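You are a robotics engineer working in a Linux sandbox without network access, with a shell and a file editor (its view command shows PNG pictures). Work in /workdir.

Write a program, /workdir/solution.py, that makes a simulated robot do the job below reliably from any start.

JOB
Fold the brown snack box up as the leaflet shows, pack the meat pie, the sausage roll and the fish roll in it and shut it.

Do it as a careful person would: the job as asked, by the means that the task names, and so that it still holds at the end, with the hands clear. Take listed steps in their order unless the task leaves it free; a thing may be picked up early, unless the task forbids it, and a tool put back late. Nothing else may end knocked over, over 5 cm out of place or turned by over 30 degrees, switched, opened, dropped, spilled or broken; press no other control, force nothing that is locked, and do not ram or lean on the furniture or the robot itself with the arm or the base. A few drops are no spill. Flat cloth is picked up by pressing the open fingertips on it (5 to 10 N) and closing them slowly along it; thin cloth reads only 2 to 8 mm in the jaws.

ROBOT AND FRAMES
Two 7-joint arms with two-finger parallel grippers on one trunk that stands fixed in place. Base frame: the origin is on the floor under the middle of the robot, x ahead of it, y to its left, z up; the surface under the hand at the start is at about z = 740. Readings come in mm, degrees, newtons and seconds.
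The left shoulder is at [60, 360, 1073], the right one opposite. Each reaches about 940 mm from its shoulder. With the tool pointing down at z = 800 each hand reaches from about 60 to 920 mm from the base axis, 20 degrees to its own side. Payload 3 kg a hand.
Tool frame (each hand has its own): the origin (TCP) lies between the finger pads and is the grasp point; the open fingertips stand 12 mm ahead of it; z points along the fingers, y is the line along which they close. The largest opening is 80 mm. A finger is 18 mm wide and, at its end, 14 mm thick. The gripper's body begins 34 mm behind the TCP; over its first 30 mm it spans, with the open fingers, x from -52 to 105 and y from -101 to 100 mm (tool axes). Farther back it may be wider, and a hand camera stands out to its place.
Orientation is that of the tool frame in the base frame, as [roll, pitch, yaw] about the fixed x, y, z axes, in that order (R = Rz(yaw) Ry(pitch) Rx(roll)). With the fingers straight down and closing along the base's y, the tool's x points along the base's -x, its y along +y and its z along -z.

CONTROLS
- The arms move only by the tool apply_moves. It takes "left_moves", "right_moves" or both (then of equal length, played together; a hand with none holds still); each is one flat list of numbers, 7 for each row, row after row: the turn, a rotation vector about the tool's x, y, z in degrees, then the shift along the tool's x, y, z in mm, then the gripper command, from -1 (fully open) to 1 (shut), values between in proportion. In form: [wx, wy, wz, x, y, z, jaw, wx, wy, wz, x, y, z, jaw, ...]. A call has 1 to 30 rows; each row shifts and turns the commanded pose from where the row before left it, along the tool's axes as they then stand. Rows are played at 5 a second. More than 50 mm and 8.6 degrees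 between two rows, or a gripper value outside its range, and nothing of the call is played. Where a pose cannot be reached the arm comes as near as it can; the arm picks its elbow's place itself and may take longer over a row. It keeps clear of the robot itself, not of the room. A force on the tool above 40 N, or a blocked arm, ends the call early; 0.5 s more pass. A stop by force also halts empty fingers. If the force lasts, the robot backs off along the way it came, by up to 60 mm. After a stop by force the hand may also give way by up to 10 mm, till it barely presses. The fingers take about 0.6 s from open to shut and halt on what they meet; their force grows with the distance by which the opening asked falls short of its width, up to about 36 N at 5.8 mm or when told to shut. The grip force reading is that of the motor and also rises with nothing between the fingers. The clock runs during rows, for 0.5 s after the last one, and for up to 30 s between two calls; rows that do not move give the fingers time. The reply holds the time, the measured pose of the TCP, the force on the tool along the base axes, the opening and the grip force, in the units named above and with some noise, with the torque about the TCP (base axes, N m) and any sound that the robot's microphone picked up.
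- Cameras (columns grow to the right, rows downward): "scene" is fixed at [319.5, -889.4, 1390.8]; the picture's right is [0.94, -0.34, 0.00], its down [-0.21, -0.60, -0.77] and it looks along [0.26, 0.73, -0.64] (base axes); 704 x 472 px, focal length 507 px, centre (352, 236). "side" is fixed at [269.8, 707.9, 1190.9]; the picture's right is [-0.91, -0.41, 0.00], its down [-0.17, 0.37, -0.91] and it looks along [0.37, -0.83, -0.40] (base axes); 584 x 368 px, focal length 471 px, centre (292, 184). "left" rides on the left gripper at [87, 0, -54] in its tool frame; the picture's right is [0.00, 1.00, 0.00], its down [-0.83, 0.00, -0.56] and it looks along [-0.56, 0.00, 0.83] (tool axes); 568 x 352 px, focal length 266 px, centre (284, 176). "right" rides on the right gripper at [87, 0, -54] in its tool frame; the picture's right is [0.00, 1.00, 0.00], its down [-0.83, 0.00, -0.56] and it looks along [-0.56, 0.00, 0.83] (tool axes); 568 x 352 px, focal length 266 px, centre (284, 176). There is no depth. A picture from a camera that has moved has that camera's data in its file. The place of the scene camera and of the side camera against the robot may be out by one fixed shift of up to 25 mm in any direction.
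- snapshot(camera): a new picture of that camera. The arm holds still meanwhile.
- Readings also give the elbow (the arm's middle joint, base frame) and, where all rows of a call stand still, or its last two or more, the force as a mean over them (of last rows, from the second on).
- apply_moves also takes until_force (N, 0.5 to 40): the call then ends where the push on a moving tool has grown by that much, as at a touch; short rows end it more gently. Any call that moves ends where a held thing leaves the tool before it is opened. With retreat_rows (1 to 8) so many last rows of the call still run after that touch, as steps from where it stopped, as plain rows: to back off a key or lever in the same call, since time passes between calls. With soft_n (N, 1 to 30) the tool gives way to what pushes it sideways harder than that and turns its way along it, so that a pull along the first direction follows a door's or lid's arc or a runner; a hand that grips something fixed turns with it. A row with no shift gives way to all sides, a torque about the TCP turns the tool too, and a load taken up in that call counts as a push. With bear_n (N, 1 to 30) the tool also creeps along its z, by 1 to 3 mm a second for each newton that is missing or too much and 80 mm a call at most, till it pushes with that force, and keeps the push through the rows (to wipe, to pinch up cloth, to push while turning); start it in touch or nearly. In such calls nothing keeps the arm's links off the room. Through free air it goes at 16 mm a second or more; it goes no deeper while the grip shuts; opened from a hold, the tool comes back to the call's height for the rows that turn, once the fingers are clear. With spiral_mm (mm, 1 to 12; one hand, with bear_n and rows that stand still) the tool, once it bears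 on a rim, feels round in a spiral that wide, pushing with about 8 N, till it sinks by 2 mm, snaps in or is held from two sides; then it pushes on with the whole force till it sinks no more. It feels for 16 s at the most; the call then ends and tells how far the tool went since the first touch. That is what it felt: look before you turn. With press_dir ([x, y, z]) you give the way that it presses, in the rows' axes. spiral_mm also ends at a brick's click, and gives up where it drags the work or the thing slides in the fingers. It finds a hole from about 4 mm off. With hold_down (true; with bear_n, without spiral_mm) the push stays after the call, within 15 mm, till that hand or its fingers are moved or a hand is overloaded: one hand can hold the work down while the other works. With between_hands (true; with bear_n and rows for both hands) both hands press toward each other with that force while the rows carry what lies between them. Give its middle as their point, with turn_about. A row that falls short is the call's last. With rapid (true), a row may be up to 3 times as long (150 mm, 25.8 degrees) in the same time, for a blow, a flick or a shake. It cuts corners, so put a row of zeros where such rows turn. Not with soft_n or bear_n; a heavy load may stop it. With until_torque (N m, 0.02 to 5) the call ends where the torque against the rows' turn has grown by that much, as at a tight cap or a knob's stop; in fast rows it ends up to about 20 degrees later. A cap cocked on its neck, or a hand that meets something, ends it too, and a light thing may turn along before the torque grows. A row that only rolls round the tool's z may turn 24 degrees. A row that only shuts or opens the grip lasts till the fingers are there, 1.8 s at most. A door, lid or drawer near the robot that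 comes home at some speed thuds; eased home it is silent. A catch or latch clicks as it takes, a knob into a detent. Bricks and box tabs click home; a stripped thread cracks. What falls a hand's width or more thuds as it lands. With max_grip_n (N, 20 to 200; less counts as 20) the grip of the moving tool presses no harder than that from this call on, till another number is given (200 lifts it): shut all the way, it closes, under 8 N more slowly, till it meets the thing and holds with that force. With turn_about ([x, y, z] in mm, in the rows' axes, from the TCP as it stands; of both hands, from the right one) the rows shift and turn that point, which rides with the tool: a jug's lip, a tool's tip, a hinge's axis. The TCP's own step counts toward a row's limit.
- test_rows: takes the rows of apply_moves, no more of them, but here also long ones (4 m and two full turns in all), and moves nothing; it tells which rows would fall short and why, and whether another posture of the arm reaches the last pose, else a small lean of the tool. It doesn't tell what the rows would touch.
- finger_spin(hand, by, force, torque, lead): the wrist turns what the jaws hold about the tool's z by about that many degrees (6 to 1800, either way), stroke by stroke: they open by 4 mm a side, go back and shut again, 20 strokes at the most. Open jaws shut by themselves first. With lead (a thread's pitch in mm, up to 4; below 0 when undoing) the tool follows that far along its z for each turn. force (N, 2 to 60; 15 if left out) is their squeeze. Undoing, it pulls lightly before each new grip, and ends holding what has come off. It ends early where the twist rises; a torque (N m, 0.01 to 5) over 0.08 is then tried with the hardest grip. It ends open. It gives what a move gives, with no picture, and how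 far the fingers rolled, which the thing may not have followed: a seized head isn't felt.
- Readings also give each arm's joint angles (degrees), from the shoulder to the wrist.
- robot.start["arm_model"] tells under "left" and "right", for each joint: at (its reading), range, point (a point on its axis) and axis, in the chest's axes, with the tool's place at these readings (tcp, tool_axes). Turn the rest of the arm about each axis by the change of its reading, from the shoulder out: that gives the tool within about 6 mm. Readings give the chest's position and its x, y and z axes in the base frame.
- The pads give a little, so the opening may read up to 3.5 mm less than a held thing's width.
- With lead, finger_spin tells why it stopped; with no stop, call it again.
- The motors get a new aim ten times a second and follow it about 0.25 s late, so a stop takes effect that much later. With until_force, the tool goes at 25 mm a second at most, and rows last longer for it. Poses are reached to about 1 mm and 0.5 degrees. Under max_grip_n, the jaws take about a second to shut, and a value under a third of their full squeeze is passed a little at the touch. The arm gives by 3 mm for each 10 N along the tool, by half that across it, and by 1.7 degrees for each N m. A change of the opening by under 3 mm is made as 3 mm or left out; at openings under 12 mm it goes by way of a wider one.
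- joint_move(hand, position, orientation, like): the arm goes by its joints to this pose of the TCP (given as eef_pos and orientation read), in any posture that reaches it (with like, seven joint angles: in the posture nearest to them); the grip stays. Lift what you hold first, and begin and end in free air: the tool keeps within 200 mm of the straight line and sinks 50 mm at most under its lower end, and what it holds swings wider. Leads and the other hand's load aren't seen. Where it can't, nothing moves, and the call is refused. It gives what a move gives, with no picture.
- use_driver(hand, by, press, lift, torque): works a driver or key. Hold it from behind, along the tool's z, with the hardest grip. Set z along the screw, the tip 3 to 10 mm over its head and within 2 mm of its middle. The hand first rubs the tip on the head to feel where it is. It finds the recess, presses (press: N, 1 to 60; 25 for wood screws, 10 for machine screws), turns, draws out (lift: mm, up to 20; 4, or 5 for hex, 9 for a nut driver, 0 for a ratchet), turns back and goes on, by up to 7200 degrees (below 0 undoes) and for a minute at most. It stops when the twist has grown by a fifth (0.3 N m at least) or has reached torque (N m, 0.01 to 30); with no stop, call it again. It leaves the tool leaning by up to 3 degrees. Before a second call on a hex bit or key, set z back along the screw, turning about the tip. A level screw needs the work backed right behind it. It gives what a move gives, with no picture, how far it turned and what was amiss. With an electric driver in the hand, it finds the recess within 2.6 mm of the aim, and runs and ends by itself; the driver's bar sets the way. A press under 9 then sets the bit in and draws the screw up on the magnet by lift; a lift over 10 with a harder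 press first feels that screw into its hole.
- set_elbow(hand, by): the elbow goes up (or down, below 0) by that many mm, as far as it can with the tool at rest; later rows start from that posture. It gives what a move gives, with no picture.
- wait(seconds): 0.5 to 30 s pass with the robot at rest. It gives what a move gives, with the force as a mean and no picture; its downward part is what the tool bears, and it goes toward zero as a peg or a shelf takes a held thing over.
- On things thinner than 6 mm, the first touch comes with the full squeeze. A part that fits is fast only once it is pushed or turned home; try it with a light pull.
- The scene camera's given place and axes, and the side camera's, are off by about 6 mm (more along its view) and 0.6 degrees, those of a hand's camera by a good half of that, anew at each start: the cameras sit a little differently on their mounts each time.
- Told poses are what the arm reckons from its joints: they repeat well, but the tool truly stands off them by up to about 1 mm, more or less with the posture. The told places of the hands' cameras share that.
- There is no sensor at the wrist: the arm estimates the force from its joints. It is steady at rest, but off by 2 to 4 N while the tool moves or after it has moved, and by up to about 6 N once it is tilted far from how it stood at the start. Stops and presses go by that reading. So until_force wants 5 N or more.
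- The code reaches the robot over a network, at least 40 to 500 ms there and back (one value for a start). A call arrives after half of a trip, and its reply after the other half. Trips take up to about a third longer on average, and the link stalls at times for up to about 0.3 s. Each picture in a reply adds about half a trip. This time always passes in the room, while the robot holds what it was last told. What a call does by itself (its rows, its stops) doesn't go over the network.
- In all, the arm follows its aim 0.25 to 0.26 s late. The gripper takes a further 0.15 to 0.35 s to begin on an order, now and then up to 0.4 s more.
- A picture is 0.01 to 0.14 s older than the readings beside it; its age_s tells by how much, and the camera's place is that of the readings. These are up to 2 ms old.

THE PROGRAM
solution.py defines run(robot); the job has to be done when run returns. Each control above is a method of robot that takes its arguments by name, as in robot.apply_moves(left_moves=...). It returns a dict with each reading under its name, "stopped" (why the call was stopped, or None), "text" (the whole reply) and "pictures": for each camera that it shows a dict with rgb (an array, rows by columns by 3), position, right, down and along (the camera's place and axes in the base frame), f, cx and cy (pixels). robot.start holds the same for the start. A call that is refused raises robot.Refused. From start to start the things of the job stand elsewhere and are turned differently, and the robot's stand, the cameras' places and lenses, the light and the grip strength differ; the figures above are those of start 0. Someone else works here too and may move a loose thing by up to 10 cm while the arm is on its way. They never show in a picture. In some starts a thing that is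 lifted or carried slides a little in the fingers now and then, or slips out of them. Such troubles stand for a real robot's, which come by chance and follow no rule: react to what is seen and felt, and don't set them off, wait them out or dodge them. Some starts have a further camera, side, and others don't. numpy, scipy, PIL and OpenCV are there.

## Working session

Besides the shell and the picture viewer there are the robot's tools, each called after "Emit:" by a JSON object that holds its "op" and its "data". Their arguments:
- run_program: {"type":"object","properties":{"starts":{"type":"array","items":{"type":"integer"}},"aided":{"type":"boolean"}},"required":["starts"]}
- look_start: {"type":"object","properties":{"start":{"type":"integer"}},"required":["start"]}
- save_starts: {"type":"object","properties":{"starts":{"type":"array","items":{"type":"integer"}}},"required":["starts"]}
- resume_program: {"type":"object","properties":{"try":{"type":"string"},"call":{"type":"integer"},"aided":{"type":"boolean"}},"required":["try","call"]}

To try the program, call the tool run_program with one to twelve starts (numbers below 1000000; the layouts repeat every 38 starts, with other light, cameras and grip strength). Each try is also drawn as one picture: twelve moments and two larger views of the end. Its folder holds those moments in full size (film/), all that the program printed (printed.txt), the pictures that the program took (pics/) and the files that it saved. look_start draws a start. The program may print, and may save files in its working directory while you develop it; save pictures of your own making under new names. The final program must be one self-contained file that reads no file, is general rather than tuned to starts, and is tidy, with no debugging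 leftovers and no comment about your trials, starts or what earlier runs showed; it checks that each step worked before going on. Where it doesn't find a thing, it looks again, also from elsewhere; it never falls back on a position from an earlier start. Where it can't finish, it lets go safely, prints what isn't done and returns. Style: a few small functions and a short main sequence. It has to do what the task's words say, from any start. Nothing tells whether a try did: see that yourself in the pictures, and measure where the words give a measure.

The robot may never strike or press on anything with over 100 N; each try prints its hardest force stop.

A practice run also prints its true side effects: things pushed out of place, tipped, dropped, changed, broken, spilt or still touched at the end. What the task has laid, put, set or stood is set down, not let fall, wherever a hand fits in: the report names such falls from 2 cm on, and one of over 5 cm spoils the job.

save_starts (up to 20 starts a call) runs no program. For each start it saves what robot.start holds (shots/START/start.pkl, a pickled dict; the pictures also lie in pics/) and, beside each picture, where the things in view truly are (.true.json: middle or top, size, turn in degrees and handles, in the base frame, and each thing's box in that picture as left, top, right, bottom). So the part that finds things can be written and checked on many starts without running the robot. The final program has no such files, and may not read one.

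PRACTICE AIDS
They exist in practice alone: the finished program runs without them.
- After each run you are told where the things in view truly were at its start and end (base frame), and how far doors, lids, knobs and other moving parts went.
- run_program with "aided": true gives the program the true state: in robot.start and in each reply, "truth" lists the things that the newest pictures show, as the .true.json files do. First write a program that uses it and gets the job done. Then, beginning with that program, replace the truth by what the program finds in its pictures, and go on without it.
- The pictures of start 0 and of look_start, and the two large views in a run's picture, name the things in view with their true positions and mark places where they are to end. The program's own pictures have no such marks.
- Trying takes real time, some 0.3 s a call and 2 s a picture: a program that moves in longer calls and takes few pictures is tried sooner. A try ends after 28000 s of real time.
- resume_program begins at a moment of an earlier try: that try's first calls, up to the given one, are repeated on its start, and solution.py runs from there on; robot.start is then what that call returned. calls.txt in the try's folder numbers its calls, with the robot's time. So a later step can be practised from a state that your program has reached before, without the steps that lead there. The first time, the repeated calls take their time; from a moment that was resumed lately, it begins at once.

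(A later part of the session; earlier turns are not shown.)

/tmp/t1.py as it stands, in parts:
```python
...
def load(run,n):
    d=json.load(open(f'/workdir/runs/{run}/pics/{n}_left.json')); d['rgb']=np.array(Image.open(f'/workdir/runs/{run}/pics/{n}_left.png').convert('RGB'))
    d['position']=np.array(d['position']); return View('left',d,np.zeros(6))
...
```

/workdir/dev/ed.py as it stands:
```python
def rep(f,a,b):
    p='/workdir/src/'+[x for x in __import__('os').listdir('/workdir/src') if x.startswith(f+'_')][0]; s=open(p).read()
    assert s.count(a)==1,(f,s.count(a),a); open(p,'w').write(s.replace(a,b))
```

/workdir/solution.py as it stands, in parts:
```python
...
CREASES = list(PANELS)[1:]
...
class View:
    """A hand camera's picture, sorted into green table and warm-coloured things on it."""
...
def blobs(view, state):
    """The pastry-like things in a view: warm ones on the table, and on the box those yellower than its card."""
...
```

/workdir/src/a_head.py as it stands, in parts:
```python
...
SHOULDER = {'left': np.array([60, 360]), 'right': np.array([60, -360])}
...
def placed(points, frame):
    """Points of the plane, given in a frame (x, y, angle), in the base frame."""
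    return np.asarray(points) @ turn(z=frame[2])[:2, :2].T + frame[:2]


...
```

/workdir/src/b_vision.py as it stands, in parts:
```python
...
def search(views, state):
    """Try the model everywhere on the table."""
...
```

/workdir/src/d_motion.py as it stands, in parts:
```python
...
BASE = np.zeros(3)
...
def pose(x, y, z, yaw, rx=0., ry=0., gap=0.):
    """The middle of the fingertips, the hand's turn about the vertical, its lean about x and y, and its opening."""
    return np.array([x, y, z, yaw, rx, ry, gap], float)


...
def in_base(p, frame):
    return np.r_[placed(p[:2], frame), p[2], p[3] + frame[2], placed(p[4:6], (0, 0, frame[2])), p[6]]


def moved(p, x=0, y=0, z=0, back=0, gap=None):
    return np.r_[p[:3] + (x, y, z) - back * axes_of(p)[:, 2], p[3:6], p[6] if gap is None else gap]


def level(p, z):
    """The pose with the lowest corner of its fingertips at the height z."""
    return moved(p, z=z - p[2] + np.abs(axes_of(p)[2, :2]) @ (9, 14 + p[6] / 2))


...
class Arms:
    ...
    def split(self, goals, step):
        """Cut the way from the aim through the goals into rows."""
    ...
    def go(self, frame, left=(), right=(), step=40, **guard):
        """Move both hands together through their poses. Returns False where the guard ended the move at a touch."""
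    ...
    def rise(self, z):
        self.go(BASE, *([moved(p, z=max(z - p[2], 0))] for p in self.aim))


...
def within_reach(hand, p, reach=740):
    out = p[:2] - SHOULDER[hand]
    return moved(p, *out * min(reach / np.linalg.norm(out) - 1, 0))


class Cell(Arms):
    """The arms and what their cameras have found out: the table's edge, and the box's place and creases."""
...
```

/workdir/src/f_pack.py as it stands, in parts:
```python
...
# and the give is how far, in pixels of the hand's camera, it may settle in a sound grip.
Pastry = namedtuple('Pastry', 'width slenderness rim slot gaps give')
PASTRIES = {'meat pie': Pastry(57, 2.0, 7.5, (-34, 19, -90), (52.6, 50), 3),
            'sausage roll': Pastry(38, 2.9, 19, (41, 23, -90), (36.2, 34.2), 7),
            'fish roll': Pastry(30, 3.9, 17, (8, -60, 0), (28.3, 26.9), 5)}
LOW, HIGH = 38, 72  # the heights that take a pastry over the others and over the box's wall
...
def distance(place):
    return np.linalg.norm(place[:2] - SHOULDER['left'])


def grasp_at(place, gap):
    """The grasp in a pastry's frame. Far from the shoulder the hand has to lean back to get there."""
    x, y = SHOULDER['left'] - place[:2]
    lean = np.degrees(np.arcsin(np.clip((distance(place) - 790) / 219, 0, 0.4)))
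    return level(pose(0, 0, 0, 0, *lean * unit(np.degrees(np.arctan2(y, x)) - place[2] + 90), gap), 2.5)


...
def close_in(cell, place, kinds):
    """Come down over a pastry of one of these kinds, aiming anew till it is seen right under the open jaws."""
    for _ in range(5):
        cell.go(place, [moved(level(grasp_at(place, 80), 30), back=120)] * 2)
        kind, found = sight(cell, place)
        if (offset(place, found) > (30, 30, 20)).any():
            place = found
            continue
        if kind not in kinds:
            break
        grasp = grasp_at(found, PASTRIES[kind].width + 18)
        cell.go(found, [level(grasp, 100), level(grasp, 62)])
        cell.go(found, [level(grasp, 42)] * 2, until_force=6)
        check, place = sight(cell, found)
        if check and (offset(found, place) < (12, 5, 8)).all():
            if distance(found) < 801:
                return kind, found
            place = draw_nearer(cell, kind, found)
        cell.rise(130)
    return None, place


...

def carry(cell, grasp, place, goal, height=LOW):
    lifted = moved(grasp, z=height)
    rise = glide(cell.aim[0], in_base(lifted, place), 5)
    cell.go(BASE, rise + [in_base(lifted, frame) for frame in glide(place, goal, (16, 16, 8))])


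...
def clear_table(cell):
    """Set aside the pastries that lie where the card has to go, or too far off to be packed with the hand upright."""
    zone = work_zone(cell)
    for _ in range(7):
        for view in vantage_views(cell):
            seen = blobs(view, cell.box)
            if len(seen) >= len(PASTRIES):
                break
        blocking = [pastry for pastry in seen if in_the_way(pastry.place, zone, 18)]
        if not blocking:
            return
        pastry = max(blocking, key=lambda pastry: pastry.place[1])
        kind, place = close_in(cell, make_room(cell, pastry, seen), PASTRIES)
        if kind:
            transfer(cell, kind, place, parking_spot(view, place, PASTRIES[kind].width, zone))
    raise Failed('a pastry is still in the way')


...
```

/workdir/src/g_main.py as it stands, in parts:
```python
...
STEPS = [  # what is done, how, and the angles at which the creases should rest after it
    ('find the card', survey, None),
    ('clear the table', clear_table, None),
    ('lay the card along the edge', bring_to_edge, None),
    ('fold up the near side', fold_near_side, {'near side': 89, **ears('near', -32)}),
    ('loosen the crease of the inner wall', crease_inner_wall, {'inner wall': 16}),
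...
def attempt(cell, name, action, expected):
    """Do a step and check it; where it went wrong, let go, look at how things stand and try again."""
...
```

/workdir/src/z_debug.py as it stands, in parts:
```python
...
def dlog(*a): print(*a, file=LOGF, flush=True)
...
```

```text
truly, at the start (base frame, mm): brown snack box middle [732.0, -231.0, 741.0], turned 179.0 degrees; meat pie middle [587.0, 101.0, 753.0], turned 97.0 degrees; brown snack box inside top [732.0, -233.0, 743.0], turned 179.0 degrees; sausage roll middle [857.0, 64.0, 753.0], turned -128.0 degrees; fish roll middle [722.0, 290.0, 752.0], turned 75.0 degrees; brown snack box right side middle [614.0, -230.0, 741.0], turned to 0.0 degrees (shut 90.0, open 0.0); brown snack box right back ear middle [613.0, -352.0, 741.0], turned to 0.0 degrees (shut 90.0, open 0.0); brown snack box right front ear middle [615.0, -107.0, 741.0], turned to -0.0 degrees (shut 90.0, open 0.0); brown snack box back wall middle [731.0, -354.0, 741.0], turned to -0.0 degrees (shut 90.0, open 0.0); brown snack box front wall middle [733.0, -108.0, 741.0], turned to -0.0 degrees (shut 90.0, open 0.0); brown snack box wall top middle [734.0, -78.0, 741.0], turned to -0.0 degrees (shut 90.0, open 0.0); brown snack box right lid wing middle [621.0, -475.0, 741.0], turned to 0.0 degrees (shut 90.0, open 0.0); brown snack box inner wall middle [734.0, -49.0, 741.0], turned to -0.0 degrees (shut 90.0, open 0.0); brown snack box lid middle [729.0, -472.0, 741.0], turned to 0.0 degrees (shut 90.0, open 0.0); brown snack box left side middle [850.0, -232.0, 741.0], turned to 0.0 degrees (shut 90.0, open 0.0)
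truly, at the end (base frame, mm): brown snack box middle [732.0, -231.0, 741.0], turned 179.0 degrees; meat pie middle [592.0, 253.0, 753.0], turned 90.0 degrees; brown snack box inside top [732.0, -233.0, 743.0], turned 179.0 degrees; sausage roll middle [892.0, 12.0, 753.0], turned -126.0 degrees; fish roll middle [722.0, 290.0, 752.0], turned 75.0 degrees; brown snack box right front ear middle [615.0, -107.0, 741.0], turned to -0.0 degrees (shut 90.0, open 0.0); brown snack box wall top middle [734.0, -78.0, 741.0], turned to -0.0 degrees (shut 90.0, open 0.0); brown snack box front wall middle [733.0, -108.0, 741.0], turned to -0.0 degrees (shut 90.0, open 0.0); brown snack box inner wall middle [734.0, -49.0, 741.0], turned to -0.0 degrees (shut 90.0, open 0.0); brown snack box lid middle [729.0, -472.0, 741.0], turned to 0.0 degrees (shut 90.0, open 0.0); brown snack box lid flap middle [728.0, -586.0, 741.0], turned to 0.0 degrees (shut 90.0, open 0.0); brown snack box right side middle [614.0, -230.0, 741.0], turned to 0.0 degrees (shut 90.0, open 0.0); brown snack box left lid wing middle [837.0, -477.0, 741.0], turned to 0.0 degrees (shut 90.0, open 0.0); brown snack box right lid wing middle [621.0, -475.0, 741.0], turned to 0.0 degrees (shut 90.0, open 0.0); brown snack box back wall middle [731.0, -354.0, 741.0], turned to -0.0 degrees (shut 90.0, open 0.0); brown snack box left front ear middle [851.0, -110.0, 741.0], turned to -0.0 degrees (shut 90.0, open 0.0)
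truly, parts that move: brown snack box right side turns from 90 (shut) to 0 (open) degrees: 0 at the start, 0 to 0 on the way, 0 at the end; brown snack box right back ear turns from 90 (shut) to 0 (open) degrees: 0 at the start, 0 to 0 on the way, 0 at the end; brown snack box right front ear turns from 90 (shut) to 0 (open) degrees: -0 at the start, -0 to -0 on the way, -0 at the end; brown snack box back wall turns from 90 (shut) to 0 (open) degrees: -0 at the start, -0 to -0 on the way, -0 at the end; brown snack box front wall turns from 90 (shut) to 0 (open) degrees: -0 at the start, -0 to -0 on the way, -0 at the end; brown snack box wall top turns from 90 (shut) to 0 (open) degrees: -0 at the start, -0 to -0 on the way, -0 at the end; brown snack box right lid wing turns from 90 (shut) to 0 (open) degrees: 0 at the start, 0 to 0 on the way, 0 at the end; brown snack box inner wall turns from 90 (shut) to 0 (open) degrees: -0 at the start, -0 to -0 on the way, -0 at the end
Could not clear the table: hand out of reach, approached as far as the arm can: row 2 (row 2: the arm is stretched; short by 20.0 mm and 0.0 degrees).
Could not clear the table: hand out of reach, approached as far as the arm can: row 2 (row 2: the arm is stretched; short by 22.0 mm and 0.0 degrees).
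Could not clear the table: hand out of reach, approached as far as the arm can: row 2 (row 2: the arm is stretched; short by 21.0 mm and 0.0 degrees).
Could not clear the table: hand out of reach, approached as far as the arm can: row 2 (row 2: the arm is stretched; short by 20.0 mm and 0.0 degrees).
Not done: clear the table, lay the card along the edge, fold up the near side, loosen the crease of the inner wall, fold up the far side, turn in the front ears, turn in the back ears, fold the inner wall, raise the front wall, roll the inner wall over, tuck in the back ears, raise the back wall, fold the near wing, fold the far wing, fold the flap, pack the meat pie, pack the sausage roll, pack the fish roll, shut the lid.

start 105: the program ran to its end; ended at 927 s after 406 calls; force stops 0; side effects: none; picture: runs/129_start105/film.png
truly, at the start (base frame, mm): brown snack box middle [593.0, -100.0, 741.0], turned 173.0 degrees; meat pie middle [458.0, 222.0, 753.0], turned 116.0 degrees; brown snack box inside top [593.0, -101.0, 743.0], turned 173.0 degrees; sausage roll middle [760.0, 309.0, 753.0], turned 30.0 degrees; fish roll middle [605.0, 231.0, 752.0], turned 121.0 degrees; brown snack box back wall middle [579.0, -222.0, 741.0], turned to -0.0 degrees (shut 90.0, open 0.0); brown snack box left side middle [711.0, -113.0, 741.0], turned to 0.0 degrees (shut 90.0, open 0.0); brown snack box left back ear middle [697.0, -235.0, 741.0], turned to 0.0 degrees (shut 90.0, open 0.0); brown snack box right side middle [476.0, -86.0, 741.0], turned to 0.0 degrees (shut 90.0, open 0.0); brown snack box right back ear middle [462.0, -208.0, 741.0], turned to 0.0 degrees (shut 90.0, open 0.0); brown snack box front wall middle [607.0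, 23.0, 741.0], turned to -0.0 degrees (shut 90.0, open 0.0); brown snack box lid middle [566.0, -339.0, 741.0], turned to 0.0 degrees (shut 90.0, open 0.0); brown snack box wall top middle [611.0, 53.0, 741.0], turned to -0.0 degrees (shut 90.0, open 0.0); brown snack box left front ear middle [724.0, 9.0, 741.0], turned to -0.0 degrees (shut 90.0, open 0.0); brown snack box right front ear middle [490.0, 36.0, 741.0], turned to -0.0 degrees (shut 90.0, open 0.0); brown snack box left lid wing middle [673.0, -355.0, 741.0], turned to 0.0 degrees (shut 90.0, open 0.0)
truly, at the end (base frame, mm): brown snack box middle [494.0, -20.0, 741.0], turned 180.0 degrees; meat pie middle [460.0, -1.0, 756.0], turned 90.0 degrees; brown snack box inside top [494.0, -22.0, 743.0], turned 180.0 degrees; sausage roll middle [536.0, 2.0, 756.0], turned -91.0 degrees; fish roll middle [504.0, -80.0, 755.0], turned 180.0 degrees; brown snack box wall top middle [495.0, 73.0, 795.0], turned to 86.0 degrees (shut 90.0, open 0.0); brown snack box right front ear middle [433.0, 74.0, 768.0], turned to 89.6 degrees (shut 90.0, open 0.0); brown snack box front wall middle [495.0, 77.0, 768.0], turned to 89.5 degrees (shut 90.0, open 0.0); brown snack box inner wall middle [495.0, 70.0, 769.0], turned to 94.5 degrees (shut 90.0, open 0.0); brown snack box lid flap middle [495.0, 66.0, 766.0], turned to 84.8 degrees (shut 90.0, open 0.0); brown snack box right side middle [403.0, -20.0, 768.0], turned to 90.1 degrees (shut 90.0, open 0.0); brown snack box right lid wing middle [408.0, -23.0, 770.0], turned to 92.6 degrees (shut 90.0, open 0.0); brown snack box lid middle [494.0, -27.0, 791.0], turned to 93.7 degrees (shut 90.0, open 0.0); brown snack box left front ear middle [557.0, 73.0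, 768.0], turned to 89.6 degrees (shut 90.0, open 0.0); brown snack box back wall middle [494.0, -117.0, 768.0], turned to 88.4 degrees (shut 90.0, open 0.0); brown snack box left back ear middle [556.0, -111.0, 768.0], turned to 95.5 degrees (shut 90.0, open 0.0)
truly, parts that move: brown snack box back wall turns from 90 (shut) to 0 (open) degrees: -0 at the start, -4.6 to 90.7 on the way, 88.4 at the end; brown snack box left side turns from 90 (shut) to 0 (open) degrees: 0 at the start, 0 to 154.6 on the way, 89.3 at the end; brown snack box left back ear turns from 90 (shut) to 0 (open) degrees: 0 at the start, -53.2 to 169.3 on the way, 95.5 at the end; brown snack box right side turns from 90 (shut) to 0 (open) degrees: 0 at the start, 0 to 158.3 on the way, 90.1 at the end; brown snack box right back ear turns from 90 (shut) to 0 (open) degrees: 0 at the start, -69.6 to 167.7 on the way, 95.8 at the end; brown snack box front wall turns from 90 (shut) to 0 (open) degrees: -0 at the start, -0.1 to 90.6 on the way, 89.5 at the end; brown snack box lid turns from 90 (shut) to 0 (open) degrees: 0 at the start, -1.9 to 93.7 on the way, 93.7 at the end; brown snack box wall top turns from 90 (shut) to 0 (open) degrees: -0 at the start, -0 to 145.6 on the way, 86 at the end
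The box is folded, packed and shut.

start 106: the program ran to its end; ended at 820 s after 366 calls; force stops 0; side effects: none; picture: runs/129_start106/film.png
truly, at the start (base frame, mm): brown snack box middle [655.0, -61.0, 741.0], turned 164.0 degrees; meat pie middle [545.0, 237.0, 753.0], turned 63.0 degrees; brown snack box inside top [655.0, -63.0, 743.0], turned 164.0 degrees; sausage roll middle [670.0, 377.0, 753.0], turned -180.0 degrees; fish roll middle [747.0, 256.0, 752.0], turned 27.0 degrees; brown snack box right back ear middle [508.0, -147.0, 741.0], turned to 0.0 degrees (shut 90.0, open 0.0); brown snack box right side middle [542.0, -29.0, 741.0], turned to 0.0 degrees (shut 90.0, open 0.0); brown snack box back wall middle [621.0, -180.0, 741.0], turned to -0.0 degrees (shut 90.0, open 0.0); brown snack box right lid wing middle [484.0, -267.0, 741.0], turned to 0.0 degrees (shut 90.0, open 0.0); brown snack box lid middle [588.0, -293.0, 741.0], turned to 0.0 degrees (shut 90.0, open 0.0); brown snack box right front ear middle [576.0, 89.0, 741.0], turned to -0.0 degrees (shut 90.0, open 0.0); brown snack box left back ear middle [735.0, -212.0, 741.0], turned to 0.0 degrees (shut 90.0, open 0.0); brown snack box front wall middle [690.0, 57.0, 741.0], turned to -0.0 degrees (shut 90.0, open 0.0); brown snack box left side middle [769.0, -94.0, 741.0], turned to 0.0 degrees (shut 90.0, open 0.0); brown snack box left lid wing middle [691.0, -327.0, 741.0], turned to 0.0 degrees (shut 90.0, open 0.0); brown snack box lid flap middle [557.0, -402.0, 741.0], turned to 0.0 degrees (shut 90.0, open 0.0)
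truly, at the end (base frame, mm): brown snack box middle [585.0, -22.0, 741.0], turned -180.0 degrees; meat pie middle [552.0, -1.0, 756.0], turned 90.0 degrees; brown snack box inside top [585.0, -24.0, 743.0], turned -180.0 degrees; sausage roll middle [628.0, 2.0, 756.0], turned 90.0 degrees; fish roll middle [592.0, -82.0, 755.0], turned 0.0 degrees; brown snack box wall top middle [585.0, 72.0, 795.0], turned to 89.1 degrees (shut 90.0, open 0.0); brown snack box right front ear middle [523.0, 71.0, 768.0], turned to 89.6 degrees (shut 90.0, open 0.0); brown snack box front wall middle [585.0, 75.0, 768.0], turned to 89.5 degrees (shut 90.0, open 0.0); brown snack box inner wall middle [585.0, 68.0, 768.0], turned to 91.3 degrees (shut 90.0, open 0.0); brown snack box lid flap middle [585.0, 64.0, 768.0], turned to 85.2 degrees (shut 90.0, open 0.0); brown snack box right lid wing middle [499.0, -26.0, 771.0], turned to 91.8 degrees (shut 90.0, open 0.0); brown snack box right side middle [494.0, -22.0, 768.0], turned to 90.0 degrees (shut 90.0, open 0.0); brown snack box lid middle [585.0, -29.0, 792.0], turned to 93.3 degrees (shut 90.0, open 0.0); brown snack box left front ear middle [648.0, 72.0, 768.0], turned to 89.6 degrees (shut 90.0, open 0.0); brown snack box back wall middle [586.0, -119.0, 768.0], turned to 88.0 degrees (shut 90.0, open 0.0); brown snack box left back ear middle [648.0, -114.0, 768.0], turned to 92.6 degrees (shut 90.0, open 0.0)
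truly, parts that move: brown snack box right back ear turns from 90 (shut) to 0 (open) degrees: 0 at the start, -62.9 to 169.3 on the way, 92.8 at the end; brown snack box right side turns from 90 (shut) to 0 (open) degrees: 0 at the start, 0 to 156.2 on the way, 90 at the end; brown snack box back wall turns from 90 (shut) to 0 (open) degrees: -0 at the start, -7.5 to 90.6 on the way, 88 at the end; brown snack box right lid wing turns from 90 (shut) to 0 (open) degrees: 0 at the start, 0 to 161.3 on the way, 91.8 at the end; brown snack box lid turns from 90 (shut) to 0 (open) degrees: 0 at the start, -1.9 to 93.3 on the way, 93.3 at the end; brown snack box right front ear turns from 90 (shut) to 0 (open) degrees: -0 at the start, -63 to 144.4 on the way, 89.6 at the end; brown snack box left back ear turns from 90 (shut) to 0 (open) degrees: 0 at the start, -55.1 to 166.7 on the way, 92.6 at the end; brown snack box front wall turns from 90 (shut) to 0 (open) degrees: -0 at the start, -1.6 to 90.7 on the way, 89.5 at the end
The box is folded, packed and shut.

start 107: the program ran to its end; ended at 1018 s after 486 calls; force stops 0; side effects: none; picture: runs/129_start107/film.png
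truly, at the start (base frame, mm): brown snack box middle [652.0, -130.0, 741.0], turned 179.0 degrees; meat pie middle [750.0, 296.0, 753.0], turned 159.0 degrees; brown snack box inside top [652.0, -131.0, 743.0], turned 179.0 degrees; sausage roll middle [712.0, 181.0, 753.0], turned -138.0 degrees; fish roll middle [858.0, 128.0, 752.0], turned -159.0 degrees; brown snack box back wall middle [649.0, -253.0, 741.0], turned to -0.0 degrees (shut 90.0, open 0.0); brown snack box right side middle [533.0, -128.0, 741.0], turned to -0.0 degrees (shut 90.0, open 0.0); brown snack box right back ear middle [531.0, -250.0, 741.0], turned to 0.0 degrees (shut 90.0, open 0.0); brown snack box left side middle [770.0, -132.0, 741.0], turned to 0.0 degrees (shut 90.0, open 0.0); brown snack box front wall middle [654.0, -6.0, 741.0], turned to -0.0 degrees (shut 90.0, open 0.0); brown snack box left back ear middle [767.0, -254.0, 741.0], turned to 0.0 degrees (shut 90.0, open 0.0); brown snack box right front ear middle [536.0, -5.0, 741.0], turned to -0.0 degrees (shut 90.0, open 0.0); brown snack box wall top middle [654.0, 23.0, 741.0], turned to -0.0 degrees (shut 90.0, open 0.0); brown snack box lid middle [647.0, -371.0, 741.0], turned to 0.0 degrees (shut 90.0, open 0.0); brown snack box left front ear middle [772.0, -9.0, 741.0], turned to -0.0 degrees (shut 90.0, open 0.0); brown snack box inner wall middle [655.0, 53.0, 741.0], turned to -0.0 degrees (shut 90.0, open 0.0)
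truly, at the end (base frame, mm): brown snack box middle [632.0, -22.0, 741.0], turned -180.0 degrees; meat pie middle [597.0, -2.0, 756.0], turned 91.0 degrees; brown snack box inside top [632.0, -24.0, 743.0], turned -180.0 degrees; sausage roll middle [675.0, 2.0, 756.0], turned 90.0 degrees; fish roll middle [643.0, -81.0, 755.0], turned -180.0 degrees; brown snack box wall top middle [632.0, 71.0, 795.0], turned to 84.6 degrees (shut 90.0, open 0.0); brown snack box right front ear middle [569.0, 71.0, 768.0], turned to 89.6 degrees (shut 90.0, open 0.0); brown snack box front wall middle [632.0, 75.0, 768.0], turned to 89.5 degrees (shut 90.0, open 0.0); brown snack box inner wall middle [632.0, 68.0, 769.0], turned to 95.7 degrees (shut 90.0, open 0.0); brown snack box lid flap middle [632.0, 64.0, 768.0], turned to 85.1 degrees (shut 90.0, open 0.0); brown snack box right lid wing middle [546.0, -26.0, 772.0], turned to 93.3 degrees (shut 90.0, open 0.0); brown snack box right side middle [541.0, -23.0, 768.0], turned to 89.8 degrees (shut 90.0, open 0.0); brown snack box lid middle [632.0, -29.0, 792.0], turned to 93.4 degrees (shut 90.0, open 0.0); brown snack box left front ear middle [694.0, 72.0, 768.0], turned to 89.6 degrees (shut 90.0, open 0.0); brown snack box back wall middle [633.0, -120.0, 768.0], turned to 87.8 degrees (shut 90.0, open 0.0); brown snack box left back ear middle [695.0, -114.0, 768.0], turned to 90.7 degrees (shut 90.0, open 0.0)
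truly, parts that move: brown snack box back wall turns from 90 (shut) to 0 (open) degrees: -0 at the start, -4.1 to 90.7 on the way, 87.8 at the end; brown snack box right side turns from 90 (shut) to 0 (open) degrees: -0 at the start, -0 to 156.7 on the way, 89.8 at the end; brown snack box right back ear turns from 90 (shut) to 0 (open) degrees: 0 at the start, -64.3 to 169.2 on the way, 90.7 at the end; brown snack box left side turns from 90 (shut) to 0 (open) degrees: 0 at the start, 0 to 155.3 on the way, 89.9 at the end; brown snack box front wall turns from 90 (shut) to 0 (open) degrees: -0 at the start, -0.1 to 90.5 on the way, 89.5 at the end; brown snack box left back ear turns from 90 (shut) to 0 (open) degrees: 0 at the start, -56.5 to 168.5 on the way, 90.7 at the end; brown snack box right front ear turns from 90 (shut) to 0 (open) degrees: -0 at the start, -64.3 to 144.1 on the way, 89.6 at the end; brown snack box wall top turns from 90 (shut) to 0 (open) degrees: -0 at the start, -0 to 143.4 on the way, 84.6 at the end
Could not pack the meat pie: the meat pie has slipped.
The box is folded, packed and shut.
```

```bash
cd /workdir; cp solution.py dev/solution_129.py; cp -r src dev/src_bak_129; ls runs/129_start104/pics | grep png | wc -l; ls runs/129_start104/pics | grep png | tr '\n' ' '; cat dev/mont.py; cut -c1-150 runs/129_start104/calls.txt | sed -n 20,100p
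```

```text
35
000_left.png 000_right.png 000_scene.png 000_side.png 005_left.png 007_right.png 013_left.png 014_right.png 019_left.png 020_right.png 025_left.png 026_right.png 030_left.png 033_left.png 036_left.png 041_left.png 044_left.png 052_left.png 054_left.png 058_left.png 062_left.png 070_left.png 071_right.png 075_left.png 077_left.png 086_left.png 087_right.png 091_left.png 093_left.png 102_left.png 103_right.png 107_left.png 109_left.png 117_left.png 118_right.png import sys,glob
from PIL import Image, ImageDraw
# usage: mont.py run pattern cols scale [first last] [crop l t r b]
run=sorted(glob.glob('/workdir/runs/*'))[-1] if sys.argv[1]=='-' else glob.glob(f'/workdir/runs/{sys.argv[1]}*')[0]
fs=sorted(f for f in glob.glob(f'{run}/pics/*.png') if any(p in f.split('/')[-1] for p in sys.argv[2].split(',')))
if sys.argv[2]=='film': fs=sorted(glob.glob(f'{run}/film/*.png'))
cols=int(sys.argv[3]); sc=float(sys.argv[4])
if len(sys.argv)>6: fs=fs[int(sys.argv[5]):(int(sys.argv[6]) or None)]
ims=[]
for f in fs:
    im=Image.open(f).convert('RGB')
    if len(sys.argv)>7: im=im.crop(tuple(int(v) for v in sys.argv[7:11]))
    im=im.resize((int(im.width*sc),int(im.height*sc)),Image.LANCZOS); ImageDraw.Draw(im).text((2,2),f.split('/')[-1],fill=(255,255,0)); ims.append(im)
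w=max(i.width for i in ims); h=max(i.height for i in ims)
W=Image.new('RGB',(w*cols,h*((len(ims)+cols-1)//cols)))
for i,im in enumerate(ims): W.paste(im,((i%cols)*w,(i//cols)*h))
W.save('/workdir/dev/t.png'); print(run,len(ims),W.size)
20 29.7 s joint_move
21 30.0 s snapshot
22 30.4 s snapshot
23 33.9 s apply_moves
24 37.2 s apply_moves
25 37.5 s snapshot
26 40.9 s apply_moves
27 41.1 s snapshot
28 42.6 s apply_moves
29 44.4 s apply_moves
30 44.7 s snapshot
31 47.5 s apply_moves
32 49.1 s apply_moves
33 51.0 s apply_moves
34 51.3 s snapshot
35 54.2 s apply_moves
36 54.5 s snapshot
37 59.0 s apply_moves
38 61.4 s apply_moves
39 63.8 s apply_moves
40 65.0 s apply_moves
41 68.3 s apply_moves
42 68.6 s snapshot
43 73.2 s apply_moves
44 73.4 s snapshot
45 75.0 s apply_moves
46 76.7 s apply_moves
47 77.0 s snapshot
48 78.3 s apply_moves
49 79.7 s apply_moves
50 79.9 s snapshot
51 81.5 s apply_moves
52 83.6 s apply_moves
53 84.5 s apply_moves
54 86.9 s apply_moves
55 88.2 s joint_move
56 89.2 s joint_move
57 89.4 s snapshot
58 89.8 s snapshot
59 91.3 s apply_moves
60 94.6 s apply_moves
61 94.9 s snapshot
62 99.5 s apply_moves
63 99.8 s snapshot
64 101.5 s apply_moves
65 103.5 s apply_moves
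66 104.5 s apply_moves
67 106.8 s apply_moves
68 108.0 s joint_move
69 109.0 s joint_move
70 109.2 s snapshot
71 109.6 s snapshot
72 111.1 s apply_moves
73 114.6 s apply_moves
74 114.9 s snapshot
75 119.4 s apply_moves
76 119.6 s snapshot
77 121.2 s apply_moves
78 123.8 s apply_moves
79 124.9 s apply_moves
80 128.0 s apply_moves
81 129.0 s joint_move
82 130.0 s joint_move
83 130.2 s snapshot
84 130.7 s snapshot
85 132.1 s apply_moves
86 135.6 s apply_moves
87 135.9 s snapshot
88 140.4 s apply_moves
89 140.7 s snapshot
90 142.4 s apply_moves
91 144.6 s apply_moves
92 145.5 s apply_moves
93 148.0 s apply_moves
94 149.4 s joint_move
95 150.3 s joint_move
96 150.6 s snapshot
97 151.0 s snapshot
```

View /workdir/runs/129_start104/film.png

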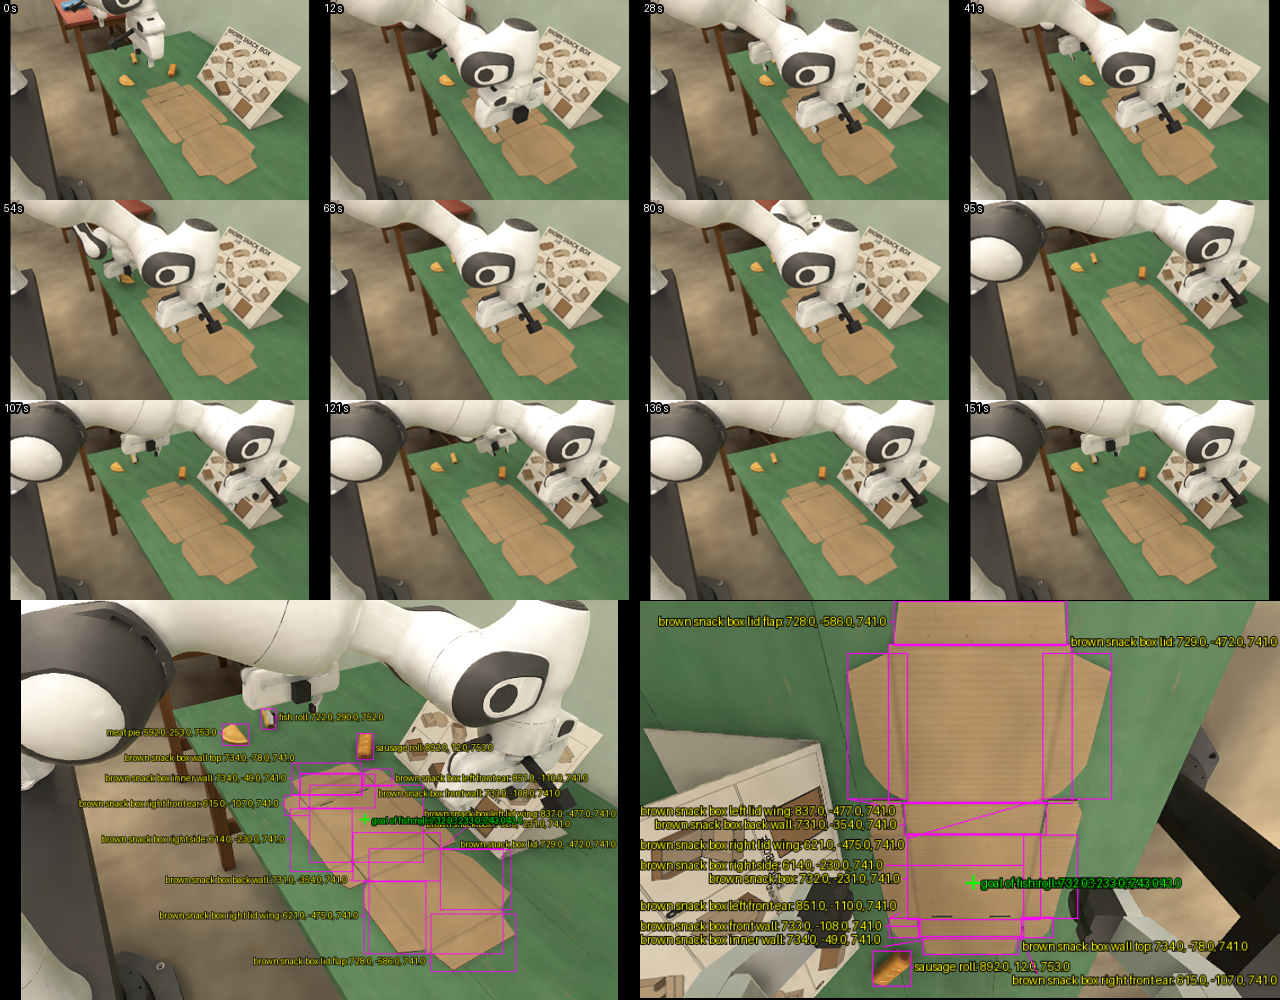

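```bash
cd /workdir; cat > /tmp/t2.py <<'EOF'
import json,sys,numpy as np,glob
from PIL import Image
exec(open('/workdir/solution.py').read())
state=np.r_[732,-231,-1,np.zeros(len(CREASES))]
for f in sorted(glob.glob('/workdir/runs/129_start104/pics/*_left.png')):
    d=json.load(open(f[:-3]+'json')); d['rgb']=np.array(Image.open(f).convert('RGB')); d['position']=np.array(d['position'])
    v=View('left',d,np.zeros(6)); print(f[-12:],d['position'].round(),[(b.place.round().tolist(),round(b.slenderness,1)) for b in blobs(v,state)])
EOF
python /tmp/t2.py
```

```text
000_left.png [ 433.  171. 1114.] [([581.0, 95.0, -83.0], 1.9), ([718.0, 284.0, -106.0], 3.2), ([853.0, 57.0, -128.0], 2.0)]
005_left.png [ 323.  230. 1185.] [([579.0, 96.0, -83.0], 1.8), ([717.0, 284.0, -105.0], 3.0), ([851.0, 58.0, -128.0], 1.9)]
013_left.png [ 483. -125. 1025.] [([582.0, 88.0, -83.0], 1.9)]
019_left.png [ 656. -125. 1025.] [([592.0, 96.0, -83.0], 1.9)]
025_left.png [ 570.  -38. 1025.] []
030_left.png [ 394.  250. 1185.] [([580.0, 96.0, -83.0], 1.9), ([717.0, 284.0, -105.0], 3.1), ([852.0, 57.0, -128.0], 2.0)]
033_left.png [574. 185. 955.] [([582.0, 104.0, -83.0], 1.9)]
036_left.png [577. 184. 847.] [([582.0, 107.0, -84.0], 2.0)]
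041_left.png [577. 185. 808.] [([585.0, 110.0, -98.0], 1.8)]
044_left.png [577. 184. 827.] [([589.0, 85.0, -99.0], 1.8)]
052_left.png [ 394.  248. 1185.] [([584.0, 247.0, -90.0], 1.9), ([717.0, 284.0, -105.0], 3.1), ([851.0, 58.0, -127.0], 1.9)]
054_left.png [860. 148. 969.] [([854.0, 66.0, -128.0], 2.7)]
058_left.png [892. 137. 864.] [([889.0, 13.0, -126.0], 2.6)]
062_left.png [872. 110. 970.] [([890.0, 14.0, -127.0], 2.6)]
070_left.png [ 634.    4. 1025.] []
075_left.png [ 394.  250. 1185.] [([585.0, 247.0, -90.0], 1.9), ([717.0, 284.0, -106.0], 3.1), ([887.0, 6.0, -126.0], 1.8)]
077_left.png [876. 107. 969.] [([890.0, 14.0, -126.0], 2.6)]
086_left.png [ 634.    3. 1025.] []
091_left.png [ 393.  249. 1185.] [([584.0, 247.0, -90.0], 1.9), ([717.0, 284.0, -105.0], 3.2), ([886.0, 6.0, -127.0], 1.8)]
093_left.png [876. 106. 970.] [([890.0, 14.0, -126.0], 2.6)]
102_left.png [ 634.    3. 1025.] []
107_left.png [ 393.  248. 1187.] [([585.0, 246.0, -90.0], 1.9), ([717.0, 284.0, -106.0], 3.1), ([887.0, 6.0, -125.0], 1.8)]
109_left.png [873. 110. 969.] [([890.0, 14.0, -126.0], 2.6)]
117_left.png [ 635.    3. 1025.] []
```

```bash
cd /workdir; cat > /tmp/t3.py <<'EOF'
import json,glob,numpy as np,re
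D={}
for d in sorted(glob.glob('shots/3*')):
    s=int(d.split('/')[1]); T={}
    for f in glob.glob(d+'/**/*.true.json',recursive=True):
        j=json.load(open(f)); j=j if isinstance(j,list) else j.get('things',j.get('truth',[]))
        for t in j: T[t['name']]=t
    D[s%38]=[(k[:4],*np.round(T[k]['centre'][:2]),round(np.linalg.norm(np.array(T[k]['centre'][:2])-(60,360))),round(T[k]['yaw'])) for k in ('meat pie','sausage roll','fish roll') if k in T]
print(len(D))
for k,v in sorted(D.items()):
    far=[tuple(map(str,p)) for p in v if p[3]>760]
    if far: print(k,far)
for d in sorted(glob.glob('runs/12[0-8]_*')):
    try: L=open(d+'/log.txt').read().split('\n')
    except: continue
    for l in L:
        m=re.search(r'sight z=(\d+) (.*?) \[(.*?)\] off \[(.*?)\]',l)
        if m and int(m[1])<100:
            o=np.array(m[4].split(),float)
            if np.hypot(*o[:2])>15: print(d,l[:110])
print(len(glob.glob('runs/12[0-8]_*/log.txt')))
EOF
python /tmp/t3.py; python - <<'EOF'
import pickle
s=pickle.load(open('/workdir/shots/300/start.pkl','rb'))
print([j['range'] for j in s['arm_model']['left']['joints']] if 'joints' in s['arm_model']['left'] else s['arm_model']['left'])
EOF
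```

```text
38
0 [('saus', '784.0', '65.0', '782', '99')]
2 [('saus', '793.0', '120.0', '771', '26')]
6 [('saus', '818.0', '57.0', '816', '-96')]
14 [('saus', '797.0', '150.0', '766', '-17')]
16 [('meat', '760.0', '27.0', '775', '-25')]
25 [('saus', '829.0', '206.0', '784', '86')]
26 [('fish', '816.0', '130.0', '790', '-164')]
28 [('saus', '857.0', '64.0', '850', '-128')]
31 [('fish', '858.0', '128.0', '831', '-159')]
32 [('fish', '837.0', '307.0', '779', '-166')]
34 [('fish', '796.0', '133.0', '770', '22')]
35 [('fish', '839.0', '12.0', '853', '145')]
37 [('fish', '824.0', '169.0', '788', '86')]
runs/121_start15   [42] sight z=42 meat pie [ 624.8  107.8 -124.8] off [26.4 65.2  9. ] err [-1.1  1.4] 1
runs/121_start26   [121] sight z=42 sausage roll [850.2  71.2  14.3] off [17.  66.1  2. ] err [ 109.3 -293.3] -76
runs/124_start72   [716] sight z=42 meat pie [ 606.6  198.  -127.4] off [59.6 43.3  4.6] err [-3.2  0.6] 1
37
{'at': [5.11, 7.28, -1.36, 121.45, 0.21, 51.3, 3.61], 'range': [[-164.0, 164.0], [-99.0, 99.0], [-164.0, 164.0], [6.0, 174.0], [-164.0, 164.0], [-33.0, 179.0], [-209.0, 119.0]], 'point': [[60.0, 360.0, 0.0], [60.0, 360.0, 0.0], [99.9, 356.4, 313.5], [181.5, 351.1, 303.0], [532.0, 328.6, 127.1], [532.0, 328.6, 127.1], [619.7, 323.0, 20.1]], 'axis': [[0.0, 0.0, -1.0], [0.089, 0.996, 0.0], [-0.1262, 0.0113, -0.9919], [0.0656, 0.9978, 0.003], [-0.7785, 0.0493, 0.6256], [0.0633, 0.998, 0.0001], [0.0005, -0.0002, 1.0]], 'slides': [False, False, False, False, False, False, False], 'tcp': [619.7, 323.0, -79.9], 'tool_axes': [[-1.0, 0.0004, 0.0005], [0.0004, 1.0, 0.0002], [-0.0005, 0.0002, -1.0]]}
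```

```bash
cd /workdir; cat mk.py; cat > /tmp/e2.py <<'EOF'
exec(open('/workdir/dev/ed.py').read())
rep('f', """        cell.go(place, [moved(level(grasp_at(place, 80), 30), back=120)] * 2)
""", """        above = moved(level(grasp_at(place, 80), 30), back=120)
        cell.go(BASE, [within_reach('left', in_base(above, place), 865)] * 2)
""")
rep('f', """            break
        grasp = grasp_at(found""", """            break
        if distance(found) > 860:
            place = rake_in(cell, kind, found)
            continue
        grasp = grasp_at(found""")
rep('f', '''def carry(cell''', '''def rake_in(cell, kind, place):
    """Drag in a pastry that is beyond any grip, with the fingertips stretched out on its top. Returns its new place."""
    x, y = place[:2] - SHOULDER['left']
    ray = np.r_[place[:2], np.degrees(np.arctan2(y, x))]
    finger = level(pose(min(6, 935 - distance(place)), 0, 0, -180, ry=-48), PASTRIES[kind].height - 2.5)
    pulled = moved(finger, x=785 - distance(place))
    cell.go(ray, [moved(pulled, z=120), moved(finger, z=50), *(moved(finger, z=z) for z in (20, 8, 4, 2, 0, 0))])
    cell.go(ray, [pulled, pulled], step=5)
    cell.rise(130)
    return np.r_[placed(pulled[:2] - finger[:2], ray), place[2]]


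def carry(cell''')
rep('f', "'width slenderness rim slot gaps give'", "'width height slenderness rim slot gaps give'")
rep('f', "Pastry(57, 2.0", "Pastry(57, 26, 2.0")
rep('f', "Pastry(38, 2.9", "Pastry(38, 27, 2.9")
rep('f', "Pastry(30, 3.9", "Pastry(30, 25, 3.9")
rep('f', "    for _ in range(5):\n        above", "    for _ in range(7):\n        above")
EOF
python /tmp/e2.py
cat > dev/x_rake.py <<'EOF'

def run(robot):
    cell = Cell(robot); cell.box[:3] = 732, -231, -1; cell.edge = 480
    cell.aim[1, 3] = cell.aim[1,3]
    _rake = rake_in
    def rk(cell, kind, place):
        dlog('rake', kind, place); p = _rake(cell, kind, place); dlog('raked', p); return p
    globals()['rake_in'] = rk
    try:
        attempt(cell, *STEPS[1])
    except SystemExit: pass
EOF
python mk.py extra=dev/x_rake.py verbose=1 tries=1
```

```text
import sys,glob,pickle,numpy as np
# usage: mk.py [final] [last=STEP] [tries=N] [verbose=1] [resume=RUNDIR:STEP]
opt=dict(a.split('=',1) if '=' in a else (a,1) for a in sys.argv[1:])
src=''.join(open(f).read() for f in sorted(glob.glob('/workdir/src/[a-y]*.py')))
if 'final' not in opt:
    res='None'
    if 'resume' in opt:
        ds,st=opt['resume'].split(':'); res='['
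        for d in ds.split(','):
            d=glob.glob(f'/workdir/runs/{d}*')[0]
            S=[s for s in pickle.load(open(d+'/log.pkl','rb'))[1] if st in s[0]][0]
            res+=f"({S[0]!r},{S[1]},np.array({S[2].tolist()}),{float(S[3])},{{h:np.array(m) for h,m in {({h:m.tolist() for h,m in S[4].items()})}.items()}},np.array({S[5].tolist()})),"
            calls=[l.split() for l in open(d+'/calls.txt') if l[0].isdigit()]
            k=max(i for i,c in enumerate(calls) if float(c[1])<=S[1]+0.06 and c[3]!='snapshot')
            print('try',d.split('/')[-1],'call',calls[k][0])
        res+=']'
    last=[l.split("'")[1] for l in src.split('\n') if l.startswith("    ('") and opt.get('last','@') in l]
    src+=open('/workdir/src/z_debug.py').read()+f"\nLAST={last[0] if last else None!r}; MAXTRIES={opt.get('tries',3)}; VERBOSE={opt.get('verbose',0)}; RESUME={res}\n"
    if 'extra' in opt: src+=open(opt['extra']).read()
open('/workdir/solution.py','w').write(src); compile(src,'solution.py','exec'); print(len(src.split('\n')),'lines')
1343 lines
```

Emit:
{"op": "resume_program", "data": {"try": "129_start104", "call": 59, "aided": true}}

```text
start 104: the program ran to its end; ended at 288 s after 87 calls; force stops 0; side effects: none; picture: runs/130_start104/film.png
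truly, at the start (base frame, mm): brown snack box middle [732.0, -231.0, 741.0], turned 179.0 degrees; meat pie middle [587.0, 101.0, 753.0], turned 97.0 degrees; brown snack box inside top [732.0, -233.0, 743.0], turned 179.0 degrees; sausage roll middle [857.0, 64.0, 753.0], turned -128.0 degrees; fish roll middle [722.0, 290.0, 752.0], turned 75.0 degrees; brown snack box right side middle [614.0, -230.0, 741.0], turned to 0.0 degrees (shut 90.0, open 0.0); brown snack box right back ear middle [613.0, -352.0, 741.0], turned to 0.0 degrees (shut 90.0, open 0.0); brown snack box right front ear middle [615.0, -107.0, 741.0], turned to -0.0 degrees (shut 90.0, open 0.0); brown snack box back wall middle [731.0, -354.0, 741.0], turned to -0.0 degrees (shut 90.0, open 0.0); brown snack box front wall middle [733.0, -108.0, 741.0], turned to -0.0 degrees (shut 90.0, open 0.0); brown snack box wall top middle [734.0, -78.0, 741.0], turned to -0.0 degrees (shut 90.0, open 0.0); brown snack box right lid wing middle [621.0, -475.0, 741.0], turned to 0.0 degrees (shut 90.0, open 0.0); brown snack box inner wall middle [734.0, -49.0, 741.0], turned to -0.0 degrees (shut 90.0, open 0.0); brown snack box lid middle [729.0, -472.0, 741.0], turned to 0.0 degrees (shut 90.0, open 0.0); brown snack box left side middle [850.0, -232.0, 741.0], turned to 0.0 degrees (shut 90.0, open 0.0)
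truly, at the end (base frame, mm): brown snack box middle [732.0, -231.0, 741.0], turned 179.0 degrees; meat pie middle [592.0, 253.0, 753.0], turned 90.0 degrees; brown snack box inside top [732.0, -233.0, 743.0], turned 179.0 degrees; sausage roll middle [640.0, 393.0, 753.0], turned -90.0 degrees; fish roll middle [722.0, 290.0, 752.0], turned 75.0 degrees; brown snack box lid middle [729.0, -472.0, 741.0], turned to 0.0 degrees (shut 90.0, open 0.0); brown snack box lid flap middle [728.0, -586.0, 741.0], turned to 0.0 degrees (shut 90.0, open 0.0); brown snack box left lid wing middle [837.0, -477.0, 741.0], turned to 0.0 degrees (shut 90.0, open 0.0); brown snack box right lid wing middle [621.0, -475.0, 741.0], turned to 0.0 degrees (shut 90.0, open 0.0); brown snack box back wall middle [731.0, -354.0, 741.0], turned to -0.0 degrees (shut 90.0, open 0.0); brown snack box left back ear middle [849.0, -355.0, 741.0], turned to 0.0 degrees (shut 90.0, open 0.0); brown snack box right back ear middle [613.0, -352.0, 741.0], turned to 0.0 degrees (shut 90.0, open 0.0); brown snack box left side middle [850.0, -232.0, 741.0], turned to 0.0 degrees (shut 90.0, open 0.0); leaflet middle [1022.0, -267.0, 873.0], turned -95.0 degrees; brown snack box right side middle [614.0, -230.0, 741.0], turned to 0.0 degrees (shut 90.0, open 0.0)
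truly, parts that move: brown snack box right side turns from 90 (shut) to 0 (open) degrees: 0 at the start, 0 to 0 on the way, 0 at the end; brown snack box right back ear turns from 90 (shut) to 0 (open) degrees: 0 at the start, 0 to 0 on the way, 0 at the end; brown snack box right front ear turns from 90 (shut) to 0 (open) degrees: -0 at the start, -0 to -0 on the way, -0 at the end; brown snack box back wall turns from 90 (shut) to 0 (open) degrees: -0 at the start, -0 to -0 on the way, -0 at the end; brown snack box front wall turns from 90 (shut) to 0 (open) degrees: -0 at the start, -0 to -0 on the way, -0 at the end; brown snack box wall top turns from 90 (shut) to 0 (open) degrees: -0 at the start, -0 to -0 on the way, -0 at the end; brown snack box right lid wing turns from 90 (shut) to 0 (open) degrees: 0 at the start, 0 to 0 on the way, 0 at the end; brown snack box inner wall turns from 90 (shut) to 0 (open) degrees: -0 at the start, -0 to -0 on the way, -0 at the end
```

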